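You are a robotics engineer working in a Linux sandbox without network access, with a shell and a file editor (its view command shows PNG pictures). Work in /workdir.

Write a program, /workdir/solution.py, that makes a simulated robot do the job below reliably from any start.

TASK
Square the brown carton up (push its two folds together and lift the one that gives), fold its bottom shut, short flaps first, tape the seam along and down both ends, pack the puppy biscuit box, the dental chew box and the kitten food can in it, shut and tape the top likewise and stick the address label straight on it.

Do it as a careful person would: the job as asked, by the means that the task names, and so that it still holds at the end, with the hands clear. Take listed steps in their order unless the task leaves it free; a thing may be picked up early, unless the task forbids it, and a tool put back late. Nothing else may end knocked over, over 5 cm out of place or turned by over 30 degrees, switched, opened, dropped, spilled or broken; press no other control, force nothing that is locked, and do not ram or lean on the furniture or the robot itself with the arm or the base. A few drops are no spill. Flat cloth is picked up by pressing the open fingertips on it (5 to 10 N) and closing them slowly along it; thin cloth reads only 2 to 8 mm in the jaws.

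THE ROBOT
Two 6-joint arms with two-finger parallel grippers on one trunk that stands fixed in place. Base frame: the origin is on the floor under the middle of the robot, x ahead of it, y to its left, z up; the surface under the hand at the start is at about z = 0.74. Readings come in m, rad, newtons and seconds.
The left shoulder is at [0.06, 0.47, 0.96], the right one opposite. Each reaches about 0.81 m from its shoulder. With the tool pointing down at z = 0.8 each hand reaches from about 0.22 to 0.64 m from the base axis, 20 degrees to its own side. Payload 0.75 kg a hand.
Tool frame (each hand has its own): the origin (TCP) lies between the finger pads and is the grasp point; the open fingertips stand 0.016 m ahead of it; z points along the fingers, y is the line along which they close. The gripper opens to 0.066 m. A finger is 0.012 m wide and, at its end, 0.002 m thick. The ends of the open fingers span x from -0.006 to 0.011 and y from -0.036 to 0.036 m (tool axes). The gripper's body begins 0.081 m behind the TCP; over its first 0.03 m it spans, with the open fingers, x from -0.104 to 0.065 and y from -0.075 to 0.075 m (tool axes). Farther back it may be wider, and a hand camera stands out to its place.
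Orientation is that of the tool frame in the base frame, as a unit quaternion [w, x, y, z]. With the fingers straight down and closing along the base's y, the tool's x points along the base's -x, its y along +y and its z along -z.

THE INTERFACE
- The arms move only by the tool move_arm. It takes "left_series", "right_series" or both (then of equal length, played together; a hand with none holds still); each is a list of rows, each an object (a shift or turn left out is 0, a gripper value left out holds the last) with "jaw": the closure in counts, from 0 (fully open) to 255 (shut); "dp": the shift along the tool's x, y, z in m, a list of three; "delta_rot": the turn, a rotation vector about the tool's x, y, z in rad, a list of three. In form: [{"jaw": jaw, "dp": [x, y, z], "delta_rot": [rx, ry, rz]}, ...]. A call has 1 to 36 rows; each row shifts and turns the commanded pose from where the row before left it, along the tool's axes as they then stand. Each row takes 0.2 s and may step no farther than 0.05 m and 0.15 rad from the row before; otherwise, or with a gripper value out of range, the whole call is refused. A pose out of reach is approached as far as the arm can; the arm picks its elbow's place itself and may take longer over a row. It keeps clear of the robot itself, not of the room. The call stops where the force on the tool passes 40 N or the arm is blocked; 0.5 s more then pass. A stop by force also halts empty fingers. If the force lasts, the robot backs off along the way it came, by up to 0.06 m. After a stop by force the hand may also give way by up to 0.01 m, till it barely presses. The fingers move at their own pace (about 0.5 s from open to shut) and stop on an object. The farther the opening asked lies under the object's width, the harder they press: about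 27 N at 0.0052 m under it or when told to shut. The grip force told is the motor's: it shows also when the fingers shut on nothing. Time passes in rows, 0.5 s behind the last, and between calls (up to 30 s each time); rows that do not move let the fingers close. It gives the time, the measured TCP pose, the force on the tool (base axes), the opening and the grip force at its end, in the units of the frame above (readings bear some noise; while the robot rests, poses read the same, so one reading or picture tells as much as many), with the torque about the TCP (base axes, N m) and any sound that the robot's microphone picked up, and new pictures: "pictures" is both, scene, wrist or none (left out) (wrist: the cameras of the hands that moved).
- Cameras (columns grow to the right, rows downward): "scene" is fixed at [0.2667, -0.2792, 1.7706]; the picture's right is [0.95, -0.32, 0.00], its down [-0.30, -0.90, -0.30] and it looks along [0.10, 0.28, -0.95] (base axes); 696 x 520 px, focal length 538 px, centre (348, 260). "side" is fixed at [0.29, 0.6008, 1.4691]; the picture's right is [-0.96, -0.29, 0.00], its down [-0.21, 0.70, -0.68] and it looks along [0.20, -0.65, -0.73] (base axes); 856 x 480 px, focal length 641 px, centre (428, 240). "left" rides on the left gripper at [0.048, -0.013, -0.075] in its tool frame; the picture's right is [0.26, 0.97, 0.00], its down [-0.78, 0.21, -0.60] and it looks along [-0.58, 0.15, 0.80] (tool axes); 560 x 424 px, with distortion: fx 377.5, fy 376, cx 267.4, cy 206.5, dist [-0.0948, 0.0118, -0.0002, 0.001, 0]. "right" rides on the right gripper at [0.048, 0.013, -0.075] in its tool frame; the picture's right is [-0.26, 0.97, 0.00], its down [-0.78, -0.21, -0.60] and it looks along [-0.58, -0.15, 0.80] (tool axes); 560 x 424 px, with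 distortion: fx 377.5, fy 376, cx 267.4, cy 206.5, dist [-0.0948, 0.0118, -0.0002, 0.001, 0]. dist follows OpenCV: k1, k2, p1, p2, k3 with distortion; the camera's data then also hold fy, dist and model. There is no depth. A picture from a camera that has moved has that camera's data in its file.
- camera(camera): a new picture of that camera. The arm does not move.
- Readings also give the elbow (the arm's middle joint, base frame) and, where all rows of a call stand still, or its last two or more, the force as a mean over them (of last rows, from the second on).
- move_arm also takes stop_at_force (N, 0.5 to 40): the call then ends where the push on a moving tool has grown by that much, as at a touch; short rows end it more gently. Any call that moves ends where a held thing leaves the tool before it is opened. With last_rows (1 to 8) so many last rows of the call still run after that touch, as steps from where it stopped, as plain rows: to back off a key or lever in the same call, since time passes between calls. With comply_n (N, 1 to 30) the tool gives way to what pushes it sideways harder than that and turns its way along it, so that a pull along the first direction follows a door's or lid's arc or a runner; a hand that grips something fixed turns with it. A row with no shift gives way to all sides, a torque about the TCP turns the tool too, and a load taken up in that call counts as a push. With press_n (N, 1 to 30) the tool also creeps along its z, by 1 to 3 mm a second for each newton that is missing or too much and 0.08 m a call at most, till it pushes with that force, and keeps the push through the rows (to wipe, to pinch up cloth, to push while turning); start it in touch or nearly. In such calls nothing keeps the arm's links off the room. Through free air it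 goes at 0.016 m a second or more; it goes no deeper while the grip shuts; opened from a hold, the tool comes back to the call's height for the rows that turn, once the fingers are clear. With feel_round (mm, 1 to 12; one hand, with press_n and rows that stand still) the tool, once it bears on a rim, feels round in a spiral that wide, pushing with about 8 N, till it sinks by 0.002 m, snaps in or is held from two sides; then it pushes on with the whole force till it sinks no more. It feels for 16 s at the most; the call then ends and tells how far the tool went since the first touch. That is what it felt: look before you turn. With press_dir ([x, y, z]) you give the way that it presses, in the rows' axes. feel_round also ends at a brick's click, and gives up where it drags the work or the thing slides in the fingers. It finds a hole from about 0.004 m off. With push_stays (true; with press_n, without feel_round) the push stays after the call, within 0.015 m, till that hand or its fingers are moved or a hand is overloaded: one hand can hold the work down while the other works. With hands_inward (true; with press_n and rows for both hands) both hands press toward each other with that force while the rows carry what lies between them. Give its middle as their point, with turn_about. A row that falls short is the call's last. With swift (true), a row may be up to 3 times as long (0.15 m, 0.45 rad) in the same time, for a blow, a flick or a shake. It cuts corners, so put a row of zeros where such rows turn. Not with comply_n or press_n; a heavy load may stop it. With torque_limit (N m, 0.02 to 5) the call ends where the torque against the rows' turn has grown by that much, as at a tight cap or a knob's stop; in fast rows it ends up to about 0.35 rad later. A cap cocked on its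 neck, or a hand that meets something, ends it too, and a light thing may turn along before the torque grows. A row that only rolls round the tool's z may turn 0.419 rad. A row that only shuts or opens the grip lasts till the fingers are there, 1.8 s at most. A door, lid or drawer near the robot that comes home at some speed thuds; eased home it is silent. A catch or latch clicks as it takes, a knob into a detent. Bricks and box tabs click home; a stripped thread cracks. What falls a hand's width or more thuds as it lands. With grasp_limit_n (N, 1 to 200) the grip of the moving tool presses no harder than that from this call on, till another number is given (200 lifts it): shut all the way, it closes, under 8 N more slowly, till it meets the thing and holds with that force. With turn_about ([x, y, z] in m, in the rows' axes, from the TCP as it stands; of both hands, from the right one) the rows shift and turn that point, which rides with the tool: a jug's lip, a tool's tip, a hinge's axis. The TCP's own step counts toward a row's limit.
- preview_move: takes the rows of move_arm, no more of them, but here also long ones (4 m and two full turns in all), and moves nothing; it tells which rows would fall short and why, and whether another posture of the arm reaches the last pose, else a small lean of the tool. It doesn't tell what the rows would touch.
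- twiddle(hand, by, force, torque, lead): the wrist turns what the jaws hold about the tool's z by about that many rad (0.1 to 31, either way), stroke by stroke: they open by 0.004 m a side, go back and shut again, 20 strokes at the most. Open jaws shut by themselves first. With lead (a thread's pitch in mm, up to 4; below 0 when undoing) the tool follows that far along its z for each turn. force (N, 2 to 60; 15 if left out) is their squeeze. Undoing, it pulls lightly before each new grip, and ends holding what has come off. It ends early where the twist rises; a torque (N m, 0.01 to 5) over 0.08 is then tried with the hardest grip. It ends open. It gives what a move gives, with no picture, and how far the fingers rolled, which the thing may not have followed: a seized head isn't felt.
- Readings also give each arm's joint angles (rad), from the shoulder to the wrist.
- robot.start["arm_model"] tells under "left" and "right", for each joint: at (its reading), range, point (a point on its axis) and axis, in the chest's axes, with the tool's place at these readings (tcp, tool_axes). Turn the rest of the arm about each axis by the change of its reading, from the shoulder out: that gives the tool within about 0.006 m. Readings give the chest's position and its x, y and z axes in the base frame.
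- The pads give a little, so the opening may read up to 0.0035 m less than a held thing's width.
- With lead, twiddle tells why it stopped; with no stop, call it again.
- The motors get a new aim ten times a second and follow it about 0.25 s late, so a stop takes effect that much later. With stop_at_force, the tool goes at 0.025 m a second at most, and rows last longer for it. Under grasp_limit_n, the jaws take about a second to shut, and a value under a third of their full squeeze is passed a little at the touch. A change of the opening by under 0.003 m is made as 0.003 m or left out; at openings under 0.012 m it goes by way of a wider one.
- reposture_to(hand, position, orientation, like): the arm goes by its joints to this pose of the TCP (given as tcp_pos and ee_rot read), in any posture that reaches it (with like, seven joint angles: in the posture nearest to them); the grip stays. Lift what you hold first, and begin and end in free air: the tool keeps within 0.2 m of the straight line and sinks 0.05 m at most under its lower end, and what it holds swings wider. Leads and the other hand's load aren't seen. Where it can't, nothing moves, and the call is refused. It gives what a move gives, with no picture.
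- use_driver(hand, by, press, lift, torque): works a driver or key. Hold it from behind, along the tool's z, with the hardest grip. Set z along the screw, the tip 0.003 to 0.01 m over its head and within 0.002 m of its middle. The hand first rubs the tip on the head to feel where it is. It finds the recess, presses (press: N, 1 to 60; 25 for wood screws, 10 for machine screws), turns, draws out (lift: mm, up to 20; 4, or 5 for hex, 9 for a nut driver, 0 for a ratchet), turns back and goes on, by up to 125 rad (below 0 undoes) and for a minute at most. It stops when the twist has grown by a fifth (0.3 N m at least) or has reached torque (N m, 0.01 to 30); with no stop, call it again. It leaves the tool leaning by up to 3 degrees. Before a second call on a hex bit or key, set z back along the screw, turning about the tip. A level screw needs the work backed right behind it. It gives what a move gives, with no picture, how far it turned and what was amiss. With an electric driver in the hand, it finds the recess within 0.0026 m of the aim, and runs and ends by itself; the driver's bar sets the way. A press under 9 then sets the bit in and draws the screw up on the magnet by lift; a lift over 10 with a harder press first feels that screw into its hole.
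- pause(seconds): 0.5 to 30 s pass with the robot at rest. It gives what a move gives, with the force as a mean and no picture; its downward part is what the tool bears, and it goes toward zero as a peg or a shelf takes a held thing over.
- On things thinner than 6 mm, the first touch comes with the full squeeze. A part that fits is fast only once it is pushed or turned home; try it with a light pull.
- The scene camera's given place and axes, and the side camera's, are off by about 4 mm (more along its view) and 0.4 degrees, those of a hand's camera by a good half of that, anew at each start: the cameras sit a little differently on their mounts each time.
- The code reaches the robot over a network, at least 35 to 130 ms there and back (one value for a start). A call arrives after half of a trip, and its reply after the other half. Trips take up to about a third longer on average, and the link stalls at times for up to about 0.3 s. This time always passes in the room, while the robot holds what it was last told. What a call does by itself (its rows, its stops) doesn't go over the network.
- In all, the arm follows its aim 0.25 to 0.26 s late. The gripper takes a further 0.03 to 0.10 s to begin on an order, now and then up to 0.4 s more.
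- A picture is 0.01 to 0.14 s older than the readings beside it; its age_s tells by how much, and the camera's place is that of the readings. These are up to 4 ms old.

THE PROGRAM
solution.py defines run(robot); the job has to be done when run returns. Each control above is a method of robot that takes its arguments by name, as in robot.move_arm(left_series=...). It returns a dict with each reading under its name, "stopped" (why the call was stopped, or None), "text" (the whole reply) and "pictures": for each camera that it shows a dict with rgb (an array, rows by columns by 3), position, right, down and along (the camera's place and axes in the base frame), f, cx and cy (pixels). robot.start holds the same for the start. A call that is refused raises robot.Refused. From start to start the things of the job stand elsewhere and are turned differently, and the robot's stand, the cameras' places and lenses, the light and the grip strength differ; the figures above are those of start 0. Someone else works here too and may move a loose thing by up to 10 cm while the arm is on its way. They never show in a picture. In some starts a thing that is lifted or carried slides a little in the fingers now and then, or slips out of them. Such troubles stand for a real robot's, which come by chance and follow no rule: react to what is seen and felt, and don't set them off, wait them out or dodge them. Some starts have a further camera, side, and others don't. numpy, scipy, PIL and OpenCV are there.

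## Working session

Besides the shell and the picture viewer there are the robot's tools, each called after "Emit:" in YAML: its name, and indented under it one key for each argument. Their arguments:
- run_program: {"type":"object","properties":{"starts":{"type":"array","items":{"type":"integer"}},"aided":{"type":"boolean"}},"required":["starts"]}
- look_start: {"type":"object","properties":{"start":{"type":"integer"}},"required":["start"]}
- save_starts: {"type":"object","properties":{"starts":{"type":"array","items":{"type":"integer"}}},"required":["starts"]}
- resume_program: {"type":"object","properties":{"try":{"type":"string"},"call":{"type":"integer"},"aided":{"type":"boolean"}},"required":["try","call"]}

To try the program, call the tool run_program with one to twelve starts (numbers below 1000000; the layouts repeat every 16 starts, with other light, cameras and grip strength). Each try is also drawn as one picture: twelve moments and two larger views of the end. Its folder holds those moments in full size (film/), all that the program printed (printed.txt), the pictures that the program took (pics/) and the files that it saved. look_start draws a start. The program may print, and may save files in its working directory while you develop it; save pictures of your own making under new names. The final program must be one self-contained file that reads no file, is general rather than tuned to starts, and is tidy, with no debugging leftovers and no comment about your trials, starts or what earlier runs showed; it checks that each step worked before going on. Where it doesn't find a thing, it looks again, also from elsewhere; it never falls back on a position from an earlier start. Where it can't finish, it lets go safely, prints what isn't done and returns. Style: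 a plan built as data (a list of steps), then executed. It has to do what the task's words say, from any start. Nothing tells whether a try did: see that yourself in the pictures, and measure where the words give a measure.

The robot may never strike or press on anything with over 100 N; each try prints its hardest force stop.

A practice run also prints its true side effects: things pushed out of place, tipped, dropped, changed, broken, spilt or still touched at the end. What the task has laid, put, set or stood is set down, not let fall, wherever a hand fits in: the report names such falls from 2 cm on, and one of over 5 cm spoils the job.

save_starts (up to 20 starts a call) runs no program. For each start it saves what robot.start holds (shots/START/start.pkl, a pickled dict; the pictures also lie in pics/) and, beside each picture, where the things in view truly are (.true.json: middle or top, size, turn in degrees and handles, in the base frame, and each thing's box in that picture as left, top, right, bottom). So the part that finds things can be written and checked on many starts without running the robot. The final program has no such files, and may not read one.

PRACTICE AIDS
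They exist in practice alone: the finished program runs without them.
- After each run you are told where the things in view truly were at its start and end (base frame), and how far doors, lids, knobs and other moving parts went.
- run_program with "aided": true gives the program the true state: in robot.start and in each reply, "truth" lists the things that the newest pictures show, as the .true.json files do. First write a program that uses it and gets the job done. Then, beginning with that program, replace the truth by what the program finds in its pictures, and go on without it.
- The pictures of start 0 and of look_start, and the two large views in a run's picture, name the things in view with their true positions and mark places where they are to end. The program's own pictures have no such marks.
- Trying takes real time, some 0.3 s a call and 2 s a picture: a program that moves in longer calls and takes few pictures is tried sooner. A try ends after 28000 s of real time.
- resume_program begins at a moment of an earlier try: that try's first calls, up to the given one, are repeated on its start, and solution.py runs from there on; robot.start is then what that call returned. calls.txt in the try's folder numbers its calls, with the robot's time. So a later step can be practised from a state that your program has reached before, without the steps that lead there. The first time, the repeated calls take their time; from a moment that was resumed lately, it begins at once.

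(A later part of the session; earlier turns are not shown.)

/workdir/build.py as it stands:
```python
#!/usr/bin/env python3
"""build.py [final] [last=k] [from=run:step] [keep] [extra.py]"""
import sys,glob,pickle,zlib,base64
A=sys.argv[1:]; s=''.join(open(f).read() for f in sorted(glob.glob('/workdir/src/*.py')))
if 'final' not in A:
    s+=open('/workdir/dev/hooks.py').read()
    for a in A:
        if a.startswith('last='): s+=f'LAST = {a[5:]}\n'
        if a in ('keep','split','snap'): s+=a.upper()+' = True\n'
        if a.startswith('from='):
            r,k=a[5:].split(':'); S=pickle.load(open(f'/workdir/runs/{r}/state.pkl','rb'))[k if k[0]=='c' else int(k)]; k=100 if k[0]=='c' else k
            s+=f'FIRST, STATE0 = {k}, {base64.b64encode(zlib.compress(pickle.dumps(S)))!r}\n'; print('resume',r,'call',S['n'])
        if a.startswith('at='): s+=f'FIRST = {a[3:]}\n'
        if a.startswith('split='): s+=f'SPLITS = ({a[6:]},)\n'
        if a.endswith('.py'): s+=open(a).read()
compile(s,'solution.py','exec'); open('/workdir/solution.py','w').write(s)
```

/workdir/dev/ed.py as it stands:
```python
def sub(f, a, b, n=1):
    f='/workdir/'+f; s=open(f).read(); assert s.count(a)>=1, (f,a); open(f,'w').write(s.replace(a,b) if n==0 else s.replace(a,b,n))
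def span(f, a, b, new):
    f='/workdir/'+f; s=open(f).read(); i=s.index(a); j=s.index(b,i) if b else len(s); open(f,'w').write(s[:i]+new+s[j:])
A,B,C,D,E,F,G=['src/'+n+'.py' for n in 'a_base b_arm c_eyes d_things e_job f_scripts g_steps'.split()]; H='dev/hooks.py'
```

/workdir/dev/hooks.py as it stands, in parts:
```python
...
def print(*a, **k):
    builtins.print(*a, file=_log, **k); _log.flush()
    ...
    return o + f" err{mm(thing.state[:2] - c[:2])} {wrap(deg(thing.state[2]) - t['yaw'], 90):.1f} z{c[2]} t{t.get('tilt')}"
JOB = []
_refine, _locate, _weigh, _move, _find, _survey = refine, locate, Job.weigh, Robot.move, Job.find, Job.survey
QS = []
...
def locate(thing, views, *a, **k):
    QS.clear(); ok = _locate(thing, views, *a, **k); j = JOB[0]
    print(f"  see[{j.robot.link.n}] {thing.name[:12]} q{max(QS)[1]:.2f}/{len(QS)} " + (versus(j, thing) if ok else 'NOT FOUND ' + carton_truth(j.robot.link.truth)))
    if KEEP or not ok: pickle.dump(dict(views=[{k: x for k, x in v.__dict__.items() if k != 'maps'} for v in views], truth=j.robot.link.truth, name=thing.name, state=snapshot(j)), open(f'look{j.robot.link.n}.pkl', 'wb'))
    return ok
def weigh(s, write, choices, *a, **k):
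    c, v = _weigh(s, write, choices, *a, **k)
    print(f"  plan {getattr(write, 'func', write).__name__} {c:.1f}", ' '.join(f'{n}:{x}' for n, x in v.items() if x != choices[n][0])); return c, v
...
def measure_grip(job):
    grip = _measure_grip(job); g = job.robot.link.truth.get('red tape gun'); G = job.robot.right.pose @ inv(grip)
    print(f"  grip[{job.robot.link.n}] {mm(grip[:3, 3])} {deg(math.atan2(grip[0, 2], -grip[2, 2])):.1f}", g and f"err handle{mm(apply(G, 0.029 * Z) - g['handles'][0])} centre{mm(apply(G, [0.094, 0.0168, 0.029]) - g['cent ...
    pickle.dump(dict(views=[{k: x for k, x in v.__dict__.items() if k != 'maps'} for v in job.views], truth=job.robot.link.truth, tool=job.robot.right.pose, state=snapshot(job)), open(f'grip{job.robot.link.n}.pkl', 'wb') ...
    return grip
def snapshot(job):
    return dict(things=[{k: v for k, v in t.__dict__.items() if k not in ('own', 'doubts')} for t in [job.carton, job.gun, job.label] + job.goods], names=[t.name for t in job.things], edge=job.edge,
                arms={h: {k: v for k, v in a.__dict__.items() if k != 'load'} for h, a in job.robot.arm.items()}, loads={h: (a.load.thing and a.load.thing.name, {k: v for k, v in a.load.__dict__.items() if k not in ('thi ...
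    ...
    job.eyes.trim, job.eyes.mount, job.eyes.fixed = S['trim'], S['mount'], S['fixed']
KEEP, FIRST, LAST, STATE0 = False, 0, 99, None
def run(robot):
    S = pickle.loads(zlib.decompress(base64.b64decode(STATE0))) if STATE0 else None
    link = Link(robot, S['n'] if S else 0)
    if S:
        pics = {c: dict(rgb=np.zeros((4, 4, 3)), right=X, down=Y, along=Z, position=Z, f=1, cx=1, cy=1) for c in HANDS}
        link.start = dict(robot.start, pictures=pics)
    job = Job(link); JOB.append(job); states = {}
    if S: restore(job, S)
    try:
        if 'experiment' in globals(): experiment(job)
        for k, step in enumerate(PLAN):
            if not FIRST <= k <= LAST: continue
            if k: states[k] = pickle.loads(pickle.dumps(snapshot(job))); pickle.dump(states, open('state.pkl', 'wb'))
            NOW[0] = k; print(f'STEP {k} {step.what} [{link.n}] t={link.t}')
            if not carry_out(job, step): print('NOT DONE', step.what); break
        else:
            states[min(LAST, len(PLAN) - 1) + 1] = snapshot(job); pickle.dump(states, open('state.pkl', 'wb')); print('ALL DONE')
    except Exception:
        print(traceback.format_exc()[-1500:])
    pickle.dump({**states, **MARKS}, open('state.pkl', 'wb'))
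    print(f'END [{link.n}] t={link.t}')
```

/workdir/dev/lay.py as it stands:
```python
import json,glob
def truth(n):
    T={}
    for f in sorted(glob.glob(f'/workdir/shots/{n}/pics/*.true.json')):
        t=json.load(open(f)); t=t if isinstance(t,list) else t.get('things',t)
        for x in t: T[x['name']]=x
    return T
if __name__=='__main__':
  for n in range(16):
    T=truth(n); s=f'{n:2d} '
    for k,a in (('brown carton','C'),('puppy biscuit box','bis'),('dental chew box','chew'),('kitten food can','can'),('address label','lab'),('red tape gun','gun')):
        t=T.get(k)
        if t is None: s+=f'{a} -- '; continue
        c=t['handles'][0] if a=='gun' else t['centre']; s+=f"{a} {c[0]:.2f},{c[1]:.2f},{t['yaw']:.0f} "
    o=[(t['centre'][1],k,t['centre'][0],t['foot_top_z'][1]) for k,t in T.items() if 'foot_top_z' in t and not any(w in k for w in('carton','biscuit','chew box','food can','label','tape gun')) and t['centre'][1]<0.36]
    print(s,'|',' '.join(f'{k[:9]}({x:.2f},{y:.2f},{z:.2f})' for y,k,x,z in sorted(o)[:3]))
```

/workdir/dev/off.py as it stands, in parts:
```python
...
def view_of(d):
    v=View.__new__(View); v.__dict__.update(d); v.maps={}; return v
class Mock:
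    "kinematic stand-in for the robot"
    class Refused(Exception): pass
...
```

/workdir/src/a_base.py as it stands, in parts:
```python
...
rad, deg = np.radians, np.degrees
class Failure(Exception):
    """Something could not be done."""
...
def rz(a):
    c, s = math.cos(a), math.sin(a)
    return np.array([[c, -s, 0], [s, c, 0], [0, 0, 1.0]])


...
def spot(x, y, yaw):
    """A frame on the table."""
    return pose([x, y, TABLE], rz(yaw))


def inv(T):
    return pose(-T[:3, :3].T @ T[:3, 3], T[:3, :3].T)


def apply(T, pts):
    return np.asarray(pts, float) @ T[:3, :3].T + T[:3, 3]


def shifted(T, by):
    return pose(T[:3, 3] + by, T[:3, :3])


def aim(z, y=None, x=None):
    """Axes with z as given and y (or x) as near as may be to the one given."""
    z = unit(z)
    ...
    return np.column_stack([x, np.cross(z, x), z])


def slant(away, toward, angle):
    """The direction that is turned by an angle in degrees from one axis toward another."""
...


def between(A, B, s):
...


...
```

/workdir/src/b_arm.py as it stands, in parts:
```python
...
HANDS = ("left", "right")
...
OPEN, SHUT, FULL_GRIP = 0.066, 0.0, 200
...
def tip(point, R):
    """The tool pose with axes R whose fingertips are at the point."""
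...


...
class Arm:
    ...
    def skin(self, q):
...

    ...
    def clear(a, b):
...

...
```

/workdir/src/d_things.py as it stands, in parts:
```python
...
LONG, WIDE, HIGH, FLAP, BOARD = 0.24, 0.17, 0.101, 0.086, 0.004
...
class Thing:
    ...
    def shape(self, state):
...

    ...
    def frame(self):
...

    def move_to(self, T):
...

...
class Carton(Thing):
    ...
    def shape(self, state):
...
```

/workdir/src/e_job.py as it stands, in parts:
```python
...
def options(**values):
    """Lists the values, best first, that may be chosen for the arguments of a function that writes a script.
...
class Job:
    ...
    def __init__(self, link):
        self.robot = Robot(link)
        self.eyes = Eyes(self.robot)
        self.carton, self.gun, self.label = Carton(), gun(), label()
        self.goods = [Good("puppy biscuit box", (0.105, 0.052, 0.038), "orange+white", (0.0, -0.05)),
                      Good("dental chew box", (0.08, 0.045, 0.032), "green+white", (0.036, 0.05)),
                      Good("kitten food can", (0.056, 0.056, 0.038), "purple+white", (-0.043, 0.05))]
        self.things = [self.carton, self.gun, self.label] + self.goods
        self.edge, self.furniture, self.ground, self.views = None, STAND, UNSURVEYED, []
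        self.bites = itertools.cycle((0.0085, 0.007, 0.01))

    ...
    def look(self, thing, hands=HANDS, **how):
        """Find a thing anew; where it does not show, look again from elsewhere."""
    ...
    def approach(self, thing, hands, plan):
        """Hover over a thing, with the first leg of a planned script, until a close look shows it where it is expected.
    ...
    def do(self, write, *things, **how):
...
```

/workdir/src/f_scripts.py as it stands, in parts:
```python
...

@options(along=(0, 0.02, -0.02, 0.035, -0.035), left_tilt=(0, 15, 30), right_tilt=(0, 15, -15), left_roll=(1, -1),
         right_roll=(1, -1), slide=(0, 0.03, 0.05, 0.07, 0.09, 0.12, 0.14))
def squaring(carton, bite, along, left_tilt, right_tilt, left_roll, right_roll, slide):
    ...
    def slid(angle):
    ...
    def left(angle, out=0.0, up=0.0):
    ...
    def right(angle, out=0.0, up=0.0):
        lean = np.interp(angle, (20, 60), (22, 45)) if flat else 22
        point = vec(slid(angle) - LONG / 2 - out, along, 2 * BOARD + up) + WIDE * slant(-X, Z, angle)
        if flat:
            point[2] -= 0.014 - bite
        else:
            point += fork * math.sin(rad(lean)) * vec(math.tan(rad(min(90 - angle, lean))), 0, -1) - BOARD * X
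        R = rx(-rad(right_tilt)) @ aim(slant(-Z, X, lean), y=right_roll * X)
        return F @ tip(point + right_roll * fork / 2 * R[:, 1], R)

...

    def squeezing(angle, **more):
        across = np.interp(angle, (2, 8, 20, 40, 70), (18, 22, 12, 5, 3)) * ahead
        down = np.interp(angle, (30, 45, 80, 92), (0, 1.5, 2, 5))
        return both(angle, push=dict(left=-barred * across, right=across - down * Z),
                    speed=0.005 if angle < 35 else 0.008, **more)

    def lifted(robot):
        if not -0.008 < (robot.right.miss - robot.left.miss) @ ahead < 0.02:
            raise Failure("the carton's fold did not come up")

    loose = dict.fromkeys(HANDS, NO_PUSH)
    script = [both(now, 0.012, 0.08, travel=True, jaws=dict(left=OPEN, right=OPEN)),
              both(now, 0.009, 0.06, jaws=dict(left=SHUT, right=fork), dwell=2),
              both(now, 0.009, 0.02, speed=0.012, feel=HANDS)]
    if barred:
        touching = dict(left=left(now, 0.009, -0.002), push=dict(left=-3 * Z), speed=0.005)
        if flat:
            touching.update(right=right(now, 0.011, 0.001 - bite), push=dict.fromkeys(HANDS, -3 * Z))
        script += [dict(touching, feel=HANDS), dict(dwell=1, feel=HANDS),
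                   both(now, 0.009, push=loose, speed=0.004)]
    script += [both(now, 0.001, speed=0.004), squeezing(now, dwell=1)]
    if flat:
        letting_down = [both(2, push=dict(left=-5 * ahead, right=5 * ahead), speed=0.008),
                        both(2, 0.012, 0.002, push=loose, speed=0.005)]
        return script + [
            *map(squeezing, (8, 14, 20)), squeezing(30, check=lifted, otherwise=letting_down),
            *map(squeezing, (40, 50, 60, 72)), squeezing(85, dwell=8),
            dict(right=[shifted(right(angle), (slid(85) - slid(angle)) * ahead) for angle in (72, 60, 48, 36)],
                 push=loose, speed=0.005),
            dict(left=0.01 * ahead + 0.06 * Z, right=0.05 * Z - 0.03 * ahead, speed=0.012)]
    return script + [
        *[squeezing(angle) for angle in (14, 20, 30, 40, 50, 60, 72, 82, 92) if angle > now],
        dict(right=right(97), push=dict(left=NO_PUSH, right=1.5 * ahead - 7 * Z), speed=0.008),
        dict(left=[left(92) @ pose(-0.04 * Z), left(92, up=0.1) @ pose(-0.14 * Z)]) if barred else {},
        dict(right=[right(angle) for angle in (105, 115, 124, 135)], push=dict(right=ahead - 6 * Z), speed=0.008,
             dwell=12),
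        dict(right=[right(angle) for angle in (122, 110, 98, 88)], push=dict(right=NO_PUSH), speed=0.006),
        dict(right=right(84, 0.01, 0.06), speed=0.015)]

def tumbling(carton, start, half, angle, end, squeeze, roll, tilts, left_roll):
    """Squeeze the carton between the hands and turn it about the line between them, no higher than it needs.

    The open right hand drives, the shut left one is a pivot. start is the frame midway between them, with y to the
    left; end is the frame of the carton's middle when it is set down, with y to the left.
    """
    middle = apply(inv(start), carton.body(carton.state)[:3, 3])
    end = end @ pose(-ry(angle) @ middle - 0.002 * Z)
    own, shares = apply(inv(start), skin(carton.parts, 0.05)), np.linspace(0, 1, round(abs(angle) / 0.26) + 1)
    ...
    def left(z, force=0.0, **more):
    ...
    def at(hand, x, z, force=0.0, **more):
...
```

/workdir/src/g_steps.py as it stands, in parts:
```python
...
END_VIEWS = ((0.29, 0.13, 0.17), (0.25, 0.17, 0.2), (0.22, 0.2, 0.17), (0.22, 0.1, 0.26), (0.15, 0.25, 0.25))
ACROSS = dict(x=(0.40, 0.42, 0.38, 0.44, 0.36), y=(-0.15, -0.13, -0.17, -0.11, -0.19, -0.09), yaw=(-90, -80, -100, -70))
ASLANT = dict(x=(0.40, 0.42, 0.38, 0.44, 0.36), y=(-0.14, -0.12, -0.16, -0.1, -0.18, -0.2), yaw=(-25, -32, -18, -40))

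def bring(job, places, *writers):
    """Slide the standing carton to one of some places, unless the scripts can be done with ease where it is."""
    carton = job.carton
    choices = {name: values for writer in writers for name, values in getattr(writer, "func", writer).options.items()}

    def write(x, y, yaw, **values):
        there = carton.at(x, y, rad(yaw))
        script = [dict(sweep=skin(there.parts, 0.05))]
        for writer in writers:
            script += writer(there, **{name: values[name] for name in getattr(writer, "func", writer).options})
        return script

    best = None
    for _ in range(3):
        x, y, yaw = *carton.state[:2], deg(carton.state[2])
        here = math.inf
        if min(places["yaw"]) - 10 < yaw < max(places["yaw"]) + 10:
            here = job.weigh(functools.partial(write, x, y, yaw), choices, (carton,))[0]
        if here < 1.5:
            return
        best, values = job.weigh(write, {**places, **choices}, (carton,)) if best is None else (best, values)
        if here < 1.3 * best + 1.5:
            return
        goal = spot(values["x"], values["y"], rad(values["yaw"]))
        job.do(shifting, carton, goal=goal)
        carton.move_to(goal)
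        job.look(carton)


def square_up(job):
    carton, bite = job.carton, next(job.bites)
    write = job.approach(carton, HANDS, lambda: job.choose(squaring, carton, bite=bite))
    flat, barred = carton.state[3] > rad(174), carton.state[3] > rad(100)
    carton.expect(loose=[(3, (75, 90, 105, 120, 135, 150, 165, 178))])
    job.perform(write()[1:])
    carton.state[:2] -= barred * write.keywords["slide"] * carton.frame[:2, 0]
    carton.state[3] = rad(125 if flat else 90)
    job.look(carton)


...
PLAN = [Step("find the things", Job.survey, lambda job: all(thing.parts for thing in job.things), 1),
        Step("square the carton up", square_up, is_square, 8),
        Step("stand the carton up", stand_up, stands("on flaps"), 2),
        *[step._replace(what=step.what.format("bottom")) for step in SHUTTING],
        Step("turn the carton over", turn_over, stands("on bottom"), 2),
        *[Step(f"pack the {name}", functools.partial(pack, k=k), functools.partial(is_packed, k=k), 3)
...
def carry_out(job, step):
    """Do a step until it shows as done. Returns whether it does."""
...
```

```bash
cd /workdir; cat dev/dry.py; cat > /tmp/e.py <<'EOF'
import sys; sys.path.insert(0,'dev')
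from ed import *
span(F,'''    def lifted(robot):''','''    loose = dict''','''    def caught(robot):
        if (robot.right.miss - robot.left.miss) @ ahead > 0.018:
            raise Failure("a fingertip slipped off the carton's fold")

    def opened(robot):
        if (robot.right.miss - robot.left.miss) @ ahead < -0.004:
            raise Failure("the carton tilts and does not open")

''')
span(F,'''        letting_down = [both(2''','''            *map(squeezing, (40, 50''','''        letting_down = [both(2, push=dict(left=-5 * ahead, right=5 * ahead), speed=0.008),
                        both(2, 0.012, 0.002, push=loose, speed=0.005)]
        return script + [
            dict(squeezing(2), check=caught), squeezing(8, check=caught), *map(squeezing, (14, 20)),
            squeezing(30, check=opened, otherwise=letting_down), dict(check=caught),
''')
sub(F,"    script += [both(now, 0.001, speed=0.004), squeezing(now, dwell=1)]","    script += [both(now, 0.001, speed=0.004), squeezing(now, 8 if flat else None, dwell=1, check=caught)]")
sub(F,'''    def squeezing(angle, **more):
        across = np.interp(angle, (2, 8, 20, 40, 70), (18, 22, 12, 5, 3)) * ahead''','''    def squeezing(angle, force=None, **more):
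        across = (force or np.interp(angle, (2, 8, 20, 40, 70), (20, 22, 12, 5, 3))) * ahead''')
sub(F,"dict(squeezing(2), check=caught)","squeezing(2, check=caught)")
sub(F,"            point[2] -= 0.014 - bite\n","            point[2] -= 0.014 - bite + 0.0001 * abs(right_tilt)\n")
sub(E,"(0.0085, 0.007, 0.01)","(0.008, 0.0065, 0.0095, 0.005)")
sub(F,'''def tumbling(''','''@options(left_along=(0, 0.04, -0.04, 0.08), right_along=(0, 0.04, -0.04), left_lean=(20, 30, 40), left_swivel=(0, 25, 50),
         left_roll=(1, -1), right_roll=(1, -1), apart=(0.2, 0.15))
def dragging(carton, goal, left_along, right_along, left_lean, left_swivel, left_roll, right_roll, apart):
    """Press the lying carton flat with both hands and slide it to a goal frame."""
    z = rz(rad(left_swivel)) @ slant(-Z, -X, left_lean)
    grips = dict(left=tip([0.09, left_along, 0.011], aim(z, x=left_roll * np.cross(Z, z))),
                 right=tip([0.09 - apart, right_along, 0.014], aim(slant(-Z, X, 10), x=right_roll * Y)))
    own, height = apply(inv(carton.frame), skin(carton.parts, 0.05)), WIDE * math.sin(carton.state[3])

    def both(done, up=0.0, force=0.0, **more):
        T = shifted(between(carton.frame, goal, done), up * Z)
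        return dict({hand: T @ grips[hand] for hand in HANDS}, push=dict.fromkeys(HANDS, -force * Z), speed=0.008, **more)

    return [both(0, height + 0.05, travel=True, jaws=dict.fromkeys(HANDS, SHUT)), both(0, height + 0.012, feel=HANDS),
            both(0, force=6, dwell=1, feel=HANDS),
            *[both(done, force=6, turn=0.04, sweep=apply(between(carton.frame, goal, done), own)) for done in (0.5, 1)],
            dict(feel=HANDS), dict(dwell=2), both(1, 0.012), both(1, height + 0.05)]


def tumbling(''')
span(G,'def bring(','def square_up','''def bring(job, places, *writers):
    """Slide the carton to one of some places, unless the scripts can be done well enough where it is."""
    carton = job.carton
    choices = {name: values for writer in writers for name, values in getattr(writer, "func", writer).options.items()}
    mover, bearable = (dragging, 12) if carton.stance == "lying" else (shifting, 1.5)

    def write(x, y, yaw, **values):
        there = carton.at(x, y, rad(yaw))
        script = [dict(sweep=skin(there.parts, 0.05))]
        for writer in writers:
            script += writer(there, **{name: values[name] for name in getattr(writer, "func", writer).options})
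        return script

    best = None
    for _ in range(3):
        x, y, yaw = *carton.state[:2], deg(carton.state[2])
        here = math.inf
        if min(places["yaw"]) - 10 < yaw < max(places["yaw"]) + 10:
            here = job.weigh(functools.partial(write, x, y, yaw), choices, (carton,))[0]
        if here < bearable:
            return
        best, values = job.weigh(write, {**places, **choices}, (carton,)) if best is None else (best, values)
        if here < 1.3 * best + bearable:
            return
        goal = spot(values["x"], values["y"], rad(values["yaw"]))
        job.do(mover, carton, goal=goal)
        carton.move_to(goal)
        job.look(carton)


''')
sub(G,'''    write = job.approach(carton, HANDS, lambda''','''    if carton.state[3] > rad(130):
        bring(job, LYING, functools.partial(squaring, bite=bite))
    write = job.approach(carton, HANDS, lambda''')
sub(G,'ACROSS = dict(','''LYING = dict(x=(0.44, 0.46, 0.42, 0.40), y=(-0.11, -0.09, -0.13, -0.07, -0.15, -0.04, -0.01), yaw=(90, 85, 95))
ACROSS = dict(''')
EOF
python3 /tmp/e.py; time python3 dev/dry.py 0 2 4 2>&1 | cut -c1-260
```

```text
"""dry.py layouts... : run the plan on the kinematic mock, with the finder stubbed"""
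exec(open('/workdir/dev/off.py').read())
sys.path.insert(0,'/workdir/dev'); from lay import truth
import os
def setup(n):
    m=Mock(n); job=Job(m); T=truth(n); c=T['brown carton']
    job.carton.state=vec(*c['centre'][:2],rad(c['yaw']+180),rad(178),0,0,0,0)
    for g in job.goods: t=T[g.name]; g.state=vec(*t['centre'][:2],rad(t['yaw']))
    t=T['address label']; job.label.state=vec(*t['centre'][:2],rad(t['yaw']+90))
    f=f'/tmp/gun{n}.pkl'
    if not os.path.exists(f):
        V=[View(k,d) for k,d in m.start['pictures'].items()]; job.gun.sure=0.2
        locate(job.gun,V,[],vec(0.38,-0.45,0),(0.17,0.22),0.8); pickle.dump(job.gun.state,open(f,'wb'))
    job.gun.state=pickle.load(open(f,'rb'))
    job.edge=0.225 if n in (2,3,6,10,12) else 0.275; job.furnish()
    for h in HANDS: job.robot.anchor(h)
    return m,job
Job.find=lambda s,*a,**k: True
Eyes.shoot=lambda s,c: None
measure_grip=lambda job: gun_grip(49,0.05,0.016)
def holds(*a): return lambda r: None
def arrived(*a): return lambda r: None
_p=Job.perform
Job.perform=lambda s,script: _p(s,[{k:v for k,v in l.items() if k not in('check','feel')} for l in script])
_rd=Mock.reading
def rd(s): r=_rd(s); r['text']='rip snap'; return r
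Mock.reading=rd
_w=Job.weigh; OUT=[]
def w(s,write,choices,*a,**k):
    t=time.time(); c,v=_w(s,write,choices,*a,**k); name=getattr(write,'func',write).__name__
    OUT.append(f"{name[:14]}={c:.1f}"+(f"({time.time()-t:.0f}s)" if time.time()-t>3 else '')+('['+' '.join(f'{n[:9]}:{x}' for n,x in v.items() if x!=choices[n][0])+']' if VERB or c>3 else '')+('\n        '+explain(s,write(**v),*a)+'\n       ' if c>LIM else '')); return c,v
Job.weigh=w
def explain(job,script,touched,room=0.025,top=6,lim=0.5):
    "labelled worst margins of a script"
    named=[('furn',p) for p in job.furniture]+[(t.name[:7],p) for t in job.things if t not in touched and all(t is not a.load.thing for a in job.robot.arm.values()) for p in t.parts]
    solid=Solid([p for _,p in named]); arms=job.robot.arm; L={}
    def note(i,what,m,raw): 
        if m<L.get((i,what),(9,))[0]: L[(i,what)]=(m,raw)
    def near(P): d=solid.distances(P); return named[d.argmin()][0],d.min()
    stations={h:[(a.goal,a.push,a.opening)] for h,a in arms.items()}; joints={h:a.q for h,a in arms.items()}; loads={h:a.load for h,a in arms.items()}
    for i,leg in enumerate(script):
        loads.update(leg.get('load',{}))
        if 'sweep' in leg:
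            n,d=near(leg['sweep']); note(i,'sweep-'+n,(d+0.003)/room,d); rest=np.percentile(np.append(leg['sweep'][leg['sweep'][:,2]<TABLE+0.01,0],1),15)-job.edge; note(i,'edge',(rest+0.01)/0.03,rest)
        hands=[h for h in HANDS if h in leg]; stations={h:w[-1:] for h,w in stations.items()}; coarse=99 if 'travel' in leg else 1
        lay_out(stations,**{**motion(leg),'push':None,'dwell':0,'speed':0.05*coarse,'turn':0.3*coarse})
        for k in range(1,len(stations['left']) if hands else 0):
            for h in hands:
                T,_,o=stations[h][k]; last=joints[h]; joints[h],slack=solve(h,T); q=joints[h]; tips,body=arm_skin(h,q,o)
                m=np.concatenate([q-LIMITS[:,0],LIMITS[:,1]-q]); note(i,h[0]+('-reach' if slack<m.min()-1e-6 else f'-q{m.argmin()%6}'),slack/0.25,slack)
                note(i,h[0]+'-jump',(1.6*coarse-np.abs(q-last).max())/0.8,0)
                n,d=near(np.vstack([tips,apply(T,loads[h].skin)])); note(i,h[0]+'-tips-'+n,(d+0.008)/room,d)
                n,d=near(body); note(i,h[0]+'-body-'+n,(d+0.003)/room,d); d=body[:,2].min()-TABLE; note(i,h[0]+'-table',(d+0.003)/room,d)
            right=arm_parts('right',joints['right'],stations['right'][k][2])+placed(stations['right'][k][0],loads['right'].parts)
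            d=Solid(right).distances(np.vstack(arm_skin('left',joints['left'],stations['left'][k][2]))).min(); note(i,'arms',(d+0.005)/0.025,d)
    G={}
    for (i,w),(m,raw) in L.items():
        if m<lim: G.setdefault(w,[]).append((m,raw,i))
    return '; '.join(f"{w} {min(v)[1]:.3f}@{min(v)[2]}({min(x[2] for x in v)}-{max(x[2] for x in v)})" for w,v in sorted(G.items(),key=lambda kv:min(kv[1]))[:top])+f' /{len(script)}'
VERB='-v' in sys.argv; LIM=3
if __name__=='__main__':
  for n in [int(a) for a in sys.argv[1:] if a[0]!='-'] or range(16):
    m,job=setup(n); print('==',n,'gun',job.gun.state); t0=time.time()
    for st in PLAN[1:]:
        OUT.clear()
        try: st.act(job)
        except Failure as e: print('  FAIL',st.what,e,' '.join(OUT)); break
        o=[x for x in OUT if VERB or float(x.split('=')[1].split('(')[0].split('[')[0])>3]
        if o or VERB: print(f'  {st.what[:22]:22s} t={m.t:.0f}',' '.join(o))
    print('  end t',round(m.t),'calls',m.n,'cpu',round(time.time()-t0))
== 0 gun [ 0.378 -0.544  0.08 ]
  FAIL stand the carton up the arms have no room for standing up standing_up=2165.7(4s)[yaw:-10 roll:60 above:0.045 right_til:8]
        r-body-tape gu -0.010@1(1-2) /14
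       
  end t 30 calls 7 cpu 7
== 2 gun [ 0.333 -0.575  0.248]
  FAIL stand the carton up the arms have no room for standing up standing_up=2176.1[yaw:10 roll:60 above:0.045 left_tilt:20]
        r-body-tape gu -0.010@1(1-2) /14
       
  end t 34 calls 8 cpu 7
== 4 gun [ 0.396 -0.426  0.239]
  square the carton up   t=48 write=5313.5[along:0.035 right_til:15 left_roll:-1 slide:0.12]
        r-tips-tape gu -0.020@4(3-10); r-body-tape gu 0.004@4(4-4); l-tips-puppy b 0.002@4(4-6) /22
       
  fold the long flaps of t=166 write=3.3(9s)[left_swiv:30 press_way:(1, -4, -0.042) press_swi:10]
        arms 0.005@16(10-16) /73
        write=3.3(4s)[left_swiv:30 press_way:(1, -4, -0.042) press_swi:10]
        arms 0.005@16(10-16) /73
        folding_long_f=3.3[left_swiv:30 press_way:(1, -4, -0.042) press_swi:10]
        arms 0.005@15(9-15) /35
       
  pack the puppy biscuit t=399 passing_over=6.9[turn:180 away:(-0.025, 0) x:0.36 y:-0.02]
        sweep-brown c -0.000@9(9-9); l-body-brown c -0.000@5(5-8); l-tips-address -0.003@2(1-2); l-tips-brown c -0.002@6(5-6) /10
       
  pack the dental chew b t=461 passing_over=3.6[pitch:-28 x:0.41 y:0.0 yaw:90]
        sweep-brown c -0.001@9(9-9); l-tips-brown c 0.001@5(5-6) /10
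       
  pack the kitten food c t=525 passing_over=4.7(4s)[turn:180 pitch:28 x:0.3 y:0.0 yaw:120]
        sweep-brown c -0.000@9(9-9); l-body-brown c 0.000@6(6-6); edge 0.004@9(9-9) /10
       
  fold the long flaps of t=631 write=3.6(12s)[yaw:-18 left_swiv:30 press_way:(1, -4, -0.042) press_swi:10 hold_roll:-1 hold_swiv:-15 last_lead:66 rise:0.09]
        arms 0.005@16(10-16) /73
       
  end t 842 calls 222 cpu 72
real	1m27.223s
user	1m26.425s
sys	0m0.366s
```

```bash
cd /workdir; cat > /tmp/e.py <<'EOF'
import sys; sys.path.insert(0,'dev')
from ed import *
sub('dev/dry.py','''        try: st.act(job)
''','''        try:
            st.act(job)
            if st is PLAN[1]: job.carton.state[3]=rad(155); st.act(job)
''')
sub('dev/dry.py',"for st in PLAN[1:]:","for st in PLAN[1:1+int(os.environ.get('N',99))]:")
EOF
python3 /tmp/e.py; (N=2 python3 dev/dry.py 0 1 2 3 4 5 6 7 -v > /tmp/a.txt 2>&1 &  N=2 python3 dev/dry.py 8 9 10 11 12 13 14 15 -v > /tmp/b.txt 2>&1; wait); cat /tmp/a.txt /tmp/b.txt | grep -v '^ *$' | grep -v 'end t' | sed -E 's/write=[0-9]\.[0-9](\([0-9]+s\))?\[[^]]*\]//g; s/the carton up +t=[0-9]+//' | cut -c1-230
```

```text
== 0 gun [ 0.378 -0.544  0.08 ]
  square   squaring=0.4[along:0.02 right_til:15 left_roll:-1 slide:0.07]  squaring=0.5[along:0.035 left_roll:-1]
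  stand  standing_up=0.0[]
== 1 gun [ 0.38  -0.537  0.067]
  square   squaring=0.7[along:0.035 left_tilt:15 right_til:15 left_roll:-1 slide:0.03]  squaring=0.3[along:0.035 left_tilt:15 left_roll:-1]
  stand  standing_up=0.0[]
== 2 gun [ 0.333 -0.575  0.248]
  square   squaring=2.8[along:0.035 right_til:15 slide:0.09]  squaring=0.5[along:0.035 left_tilt:15 slide:0.03]
  stand  standing_up=0.7[y:-0.14 above:0.045]
== 3 gun [ 0.373 -0.55  -0.015]
  square   squaring=0.3[along:0.02 slide:0.05]  squaring=0.3[along:0.035 left_roll:-1]
  stand  standing_up=0.0[]
== 4 gun [ 0.396 -0.426  0.239]
  square  write=5313.5[along:0.035 right_til:15 left_roll:-1 slide:0.12]
        r-tips-tape gu -0.020@4(3-10); r-body-tape gu 0.004@4(4-4); l-tips-puppy b 0.002@4(4-6) /22
         dragging=0.1[left_alon:0.04]  squaring=0.3[along:0.035 left_roll:-1 slide:0.09]  squaring=0.1[left_roll:-1 slide:0.03]
  stand  standing_up=0.2[right_til:15]
== 5 gun [ 0.372 -0.547  0.117]
  square   squaring=0.3[along:0.02 right_til:15 left_roll:-1 slide:0.05]  squaring=0.1[left_tilt:15 left_roll:-1 slide:0.03]
  stand  standing_up=0.4[]
== 6 gun [ 0.321 -0.594  0.316]
  square   squaring=1.8[along:0.035 left_tilt:15 left_roll:-1 slide:0.09]  squaring=0.4[along:0.035 left_tilt:15 left_roll:-1]
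  stand  standing_up=0.3[roll:60 above:0.045]
== 7 gun [ 0.421 -0.538  0.234]
  square   squaring=0.9[left_tilt:15 left_roll:-1 slide:0.09]  squaring=0.2[along:0.035 left_tilt:15 left_roll:-1 slide:0.03]
  stand  standing_up=0.1[above:0.035]
== 8 gun [ 0.449 -0.502  0.12 ]
  square   dragging=0.0[]  squaring=1.9[along:0.035 left_tilt:15 left_roll:-1 slide:0.14] write=3493.5[along:0.035 left_tilt:15 left_roll:-1]
        sweep-tape gu -0.017@0(0-0) /21
         dragging=1.8[left_alon:0.08 left_lean:30]  squaring=0.4[along:0.02 slide:0.12]
  stand  standing_up=0.1[above:0.045]
== 9 gun [ 0.354 -0.549  0.078]
  square   squaring=0.3[along:0.02 right_til:15 left_roll:-1 slide:0.07]  squaring=0.1[along:0.02 left_roll:-1]
  stand  standing_up=0.2[x:0.38]
== 10 gun [ 0.336 -0.55   0.098]
  square   squaring=0.5[along:0.035 right_til:15 left_roll:-1 slide:0.07]  squaring=0.2[along:0.035 left_tilt:15 left_roll:-1 slide:0.03]
  stand  standing_up=0.7[y:-0.14 above:0.045]
== 11 gun [ 0.4   -0.553  0.199]
  FAIL square the carton up the arms have no room for dragging  squaring=0.4[along:0.035 left_tilt:15 left_roll:-1 slide:0.12] write=10356.0[along:0.035 left_tilt:15 left_roll:-1]
        l-q1 -0.028@8(3-12); sweep-tape gu -0.004@0(0-0); l-q4 0.078@17(17-17) /21
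         dragging=1040.8[left_alon:0.08 left_lean:40 left_roll:-1]
        l-body-kitten  -0.006@4(3-4); l-q1 0.051@2(2-2); l-tips-kitten  0.001@4(4-4) /9
== 12 gun [ 0.344 -0.497  0.029]
  FAIL square the carton up the arms have no room for dragging  dragging=3184.9[]
        sweep-kitten  -0.008@3(3-4) /9
== 13 gun [ 0.438 -0.537  0.111]
  square   squaring=0.2[left_roll:-1 slide:0.05]  squaring=0.1[left_tilt:15 left_roll:-1 slide:0.03]
  stand  standing_up=0.0[]
== 14 gun [ 0.347 -0.533 -0.005]
  square   squaring=0.8[along:-0.035 slide:0.07]  squaring=0.6[along:0.035 left_roll:-1]
  stand  standing_up=0.9[x:0.38]
== 15 gun [ 0.36  -0.505 -0.056]
  square   squaring=0.4[along:0.035 left_roll:-1 slide:0.05]  squaring=0.5[along:0.035 left_roll:-1]
  stand  standing_up=0.4[y:-0.14 above:0.045 right_til:15]
```

```bash
cd /workdir; cat > /tmp/e.py <<'EOF'
import sys; sys.path.insert(0,'dev')
from ed import *
sub(F,'''            dict(left=0.01 * ahead + 0.06 * Z, right=0.05 * Z - 0.03 * ahead, speed=0.012)]''','''            dict(left=0.01 * ahead + 0.06 * Z, right=0.05 * Z - 0.03 * ahead, speed=0.012,
                 sweep=skin(carton.shape(np.where(np.arange(8) == 3, rad(160), carton.state)), 0.05) + slid(85) * ahead)]''')
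sub(F,"left_tilt=(0, 15, 30), right_tilt=(0, 15, -15)","left_tilt=(0, 15, 30, 42, -15), right_tilt=(0, 15, -15, 25)")
sub(G,'''    choices = {name: values for writer in writers for name, values in getattr(writer, "func", writer).options.items()}
    mover, bearable = (dragging, 12) if carton.stance == "lying" else (shifting, 1.5)

    def write(x, y, yaw, **values):
        there = carton.at(x, y, rad(yaw))
        script = [dict(sweep=skin(there.parts, 0.05))]
        for writer in writers:
            script += writer(there, **{name: values[name] for name in getattr(writer, "func", writer).options})
        return script

    best = None
    for _ in range(3):
        x, y, yaw = *carton.state[:2], deg(carton.state[2])
        here = math.inf
        if min(places["yaw"]) - 10 < yaw < max(places["yaw"]) + 10:
            here = job.weigh(functools.partial(write, x, y, yaw), choices, (carton,))[0]
        if here < bearable:
            return
        best, values = job.weigh(write, {**places, **choices}, (carton,)) if best is None else (best, values)
''','''    mover, bearable = (dragging, 12) if carton.stance == "lying" else (shifting, 1.5)
    choices = {name: values for writer in writers for name, values in getattr(writer, "func", writer).options.items()}

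    def scripts(there, writers, **values):
        return [leg for writer in writers
                for leg in writer(there, **{name: values[name] for name in getattr(writer, "func", writer).options})]

    def write(x, y, yaw, **values):
        there = carton.at(x, y, rad(yaw))
        return scripts(carton, [functools.partial(mover, goal=there.frame)], **values) + scripts(there, writers, **values)

    best = None
    for _ in range(3):
        here = math.inf
        if min(places["yaw"]) - 10 < deg(carton.state[2]) < max(places["yaw"]) + 10:
            here = job.weigh(functools.partial(scripts, carton, writers), choices, (carton,))[0]
        if here < bearable:
            return
        if best is None:
            best, values = job.weigh(write, {**places, **choices, **mover.options}, (carton,))
''')
sub(F,'''         left_roll=(1, -1), right_roll=(1, -1), apart=(0.2, 0.15))
def dragging(carton, goal, left_along, right_along, left_lean, left_swivel, left_roll, right_roll, apart):''','''         left_drag_roll=(1, -1), right_drag_roll=(1, -1), apart=(0.2, 0.15))
def dragging(carton, goal, left_along, right_along, left_lean, left_swivel, left_drag_roll, right_drag_roll, apart):''')
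sub(F,"aim(z, x=left_roll * np.cross(Z, z))),\n                 right=","aim(z, x=left_drag_roll * np.cross(Z, z))),\n                 right=")
sub(F,"x=right_roll * Y)))","x=right_drag_roll * Y)))")
EOF
python3 /tmp/e.py; cat > /tmp/d.sh <<'EOF'
#!/bin/bash
# d.sh "layouts a" "layouts b" [-v]
cd /workdir; (python3 dev/dry.py $1 $3 > /tmp/a.txt 2>&1 &  python3 dev/dry.py $2 $3 > /tmp/b.txt 2>&1; wait); cat /tmp/a.txt /tmp/b.txt | grep -v '^ *$' | sed -E 's/scripts=[0-9]\.[0-9](\([0-9]+s\))?\[[^]]*\]//g; s/the carton up +t=[0-9]+//' | cut -c1-${W:-250}
EOF
chmod +x /tmp/d.sh; N=2 /tmp/d.sh "8 11" "12 4" -v; python3 - <<'EOF'
import sys; sys.path.insert(0,'/workdir/dev')
from lay import truth
for n in (8,11,12):
    T=truth(n); print(n,{k[:8]:(v['centre'][:2],v['yaw']) for k,v in T.items() if k in('brown carton','kitten food can','dental chew box','puppy biscuit box','red tape gun','address label')})
EOF
```

```text
== 8 gun [ 0.449 -0.502  0.12 ]
  square  write=2.7(6s)[x:0.42 y:-0.09 along:0.035 left_tilt:15 left_roll:-1] dragging=0.0[]  squaring=2.6[along:0.035 left_tilt:15 left_roll:-1]  squaring=1.5[along:0.035 left_tilt:15 left_roll:-1 slide:0.14]
  stand  standing_up=0.1[above:0.045]
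  end t 101 calls 23 cpu 13
== 11 gun [ 0.4   -0.553  0.199]
  square   squaring=2.6(3s)[along:0.035 left_tilt:15 left_roll:-1 slide:0.07]  squaring=0.2[along:0.02 slide:0.03]
  stand  standing_up=0.6[above:0.045 right_til:15]
  end t 87 calls 19 cpu 11
== 12 gun [ 0.344 -0.497  0.029]
  square  write=2.8(13s)[x:0.4 yaw:95 along:0.035 right_til:15 left_roll:-1 slide:0.03] dragging=1.7[]  squaring=1.0[along:0.035 right_til:15 left_roll:-1 slide:0.03]  squaring=0.5[left_tilt:15 left_roll:-1]
  stand  standing_up=0.1[x:0.36]
  end t 100 calls 23 cpu 21
== 4 gun [ 0.396 -0.426  0.239]
  square  scripts=3277.3(3s)[along:-0.035 left_tilt:15 right_til:-15 left_roll:-1 slide:0.05]
        l-body-puppy b -0.014@18(16-18); r-tips-tape gu -0.007@3(2-8); l-body-address 0.000@3(2-20); l-tips-address -0.003@3(0-12); sweep-tape gu 0.003@20(20-20); r-body-furn 0.006@20(19-20) /21
        write=2.5(5s)[x:0.46 y:-0.01 along:0.035 left_tilt:15 left_roll:-1 left_alon:0.04] dragging=0.1[left_alon:0.04]  squaring=2.1[along:0.035 left_tilt:15 left_roll:-1]  squaring=0.5[along:0.02 left_roll:-1 slide:0.14]
  stand  standing_up=0.7[above:0.045 right_til:15]
  end t 101 calls 23 cpu 16
8 {'brown ca': ([0.433, -0.139], -71.0), 'puppy bi': ([0.424, 0.103], 88.0), 'dental c': ([0.39, 0.22], 153.0), 'kitten f': ([0.318, 0.08], -88.0), 'address ': ([0.604, 0.088], -84.0)}
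11 {'brown ca': ([0.369, -0.159], -76.0), 'puppy bi': ([0.486, 0.105], -74.0), 'dental c': ([0.349, 0.145], 7.0), 'kitten f': ([0.328, 0.036], 60.0), 'address ': ([0.597, 0.083], -98.0)}
12 {'brown ca': ([0.435, -0.103], -69.0), 'puppy bi': ([0.431, 0.142], 103.0), 'dental c': ([0.334, 0.251], -136.0), 'kitten f': ([0.282, 0.023], -78.0), 'address ': ([0.536, 0.151], -85.0)}
```

```bash
cd /workdir; df -h /workdir | tail -1; cat > /tmp/e.py <<'EOF'
import sys; sys.path.insert(0,'dev')
from ed import *
sub(H,"JOB = []","JOB = []\ndef packed(v): return {k: cv2.imencode('.jpg', x, [1, 97])[1] if k == 'rgb' else cv2.imencode('.png', x)[1] if k == 'clear' else x for k, x in v.__dict__.items() if k != 'maps'}")
sub(H,"[{k: x for k, x in v.__dict__.items() if k != 'maps'} for v in views]","[packed(v) for v in views]")
sub(H,"[{k: x for k, x in v.__dict__.items() if k != 'maps'} for v in job.views]","[packed(v) for v in job.views]")
sub(H,"    QS.clear(); ok = _locate(thing, views, *a, **k); j = JOB[0]","    QS.clear(); j = JOB[0]; before = thing.state is not None and pickle.loads(pickle.dumps(snapshot(j))); ok = _locate(thing, views, *a, **k)")
sub(H,"name=thing.name, state=snapshot(j)), open(f'look{j.robot.link.n}.pkl', 'wb'))","name=thing.name, state=snapshot(j), before=before), open(f'look{j.robot.link.n}.pkl', 'wb'))")
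sub(H,"KEEP, FIRST, LAST, STATE0 = False,","KEEP, FIRST, LAST, STATE0 = True,")
sub('dev/off.py',"v.__dict__.update(d); v.maps={}; return v","v.__dict__.update(d); v.maps={}\n    if v.rgb.ndim<3: v.rgb=cv2.imdecode(v.rgb,1); v.clear=cv2.imdecode(v.clear,0)\n    return v")
sub(H,'''            if not carry_out(job, step): print('NOT DONE', step.what); break''','''            if not carry_out(job, step._replace(done=lambda job, done=step.done: done(job) or print('  CHECK FAILED'))): print('NOT DONE', step.what); break''')
EOF
python3 /tmp/e.py; ./build.py
```

```text
/dev/vda        252G  3.5G   78G   5% /
```

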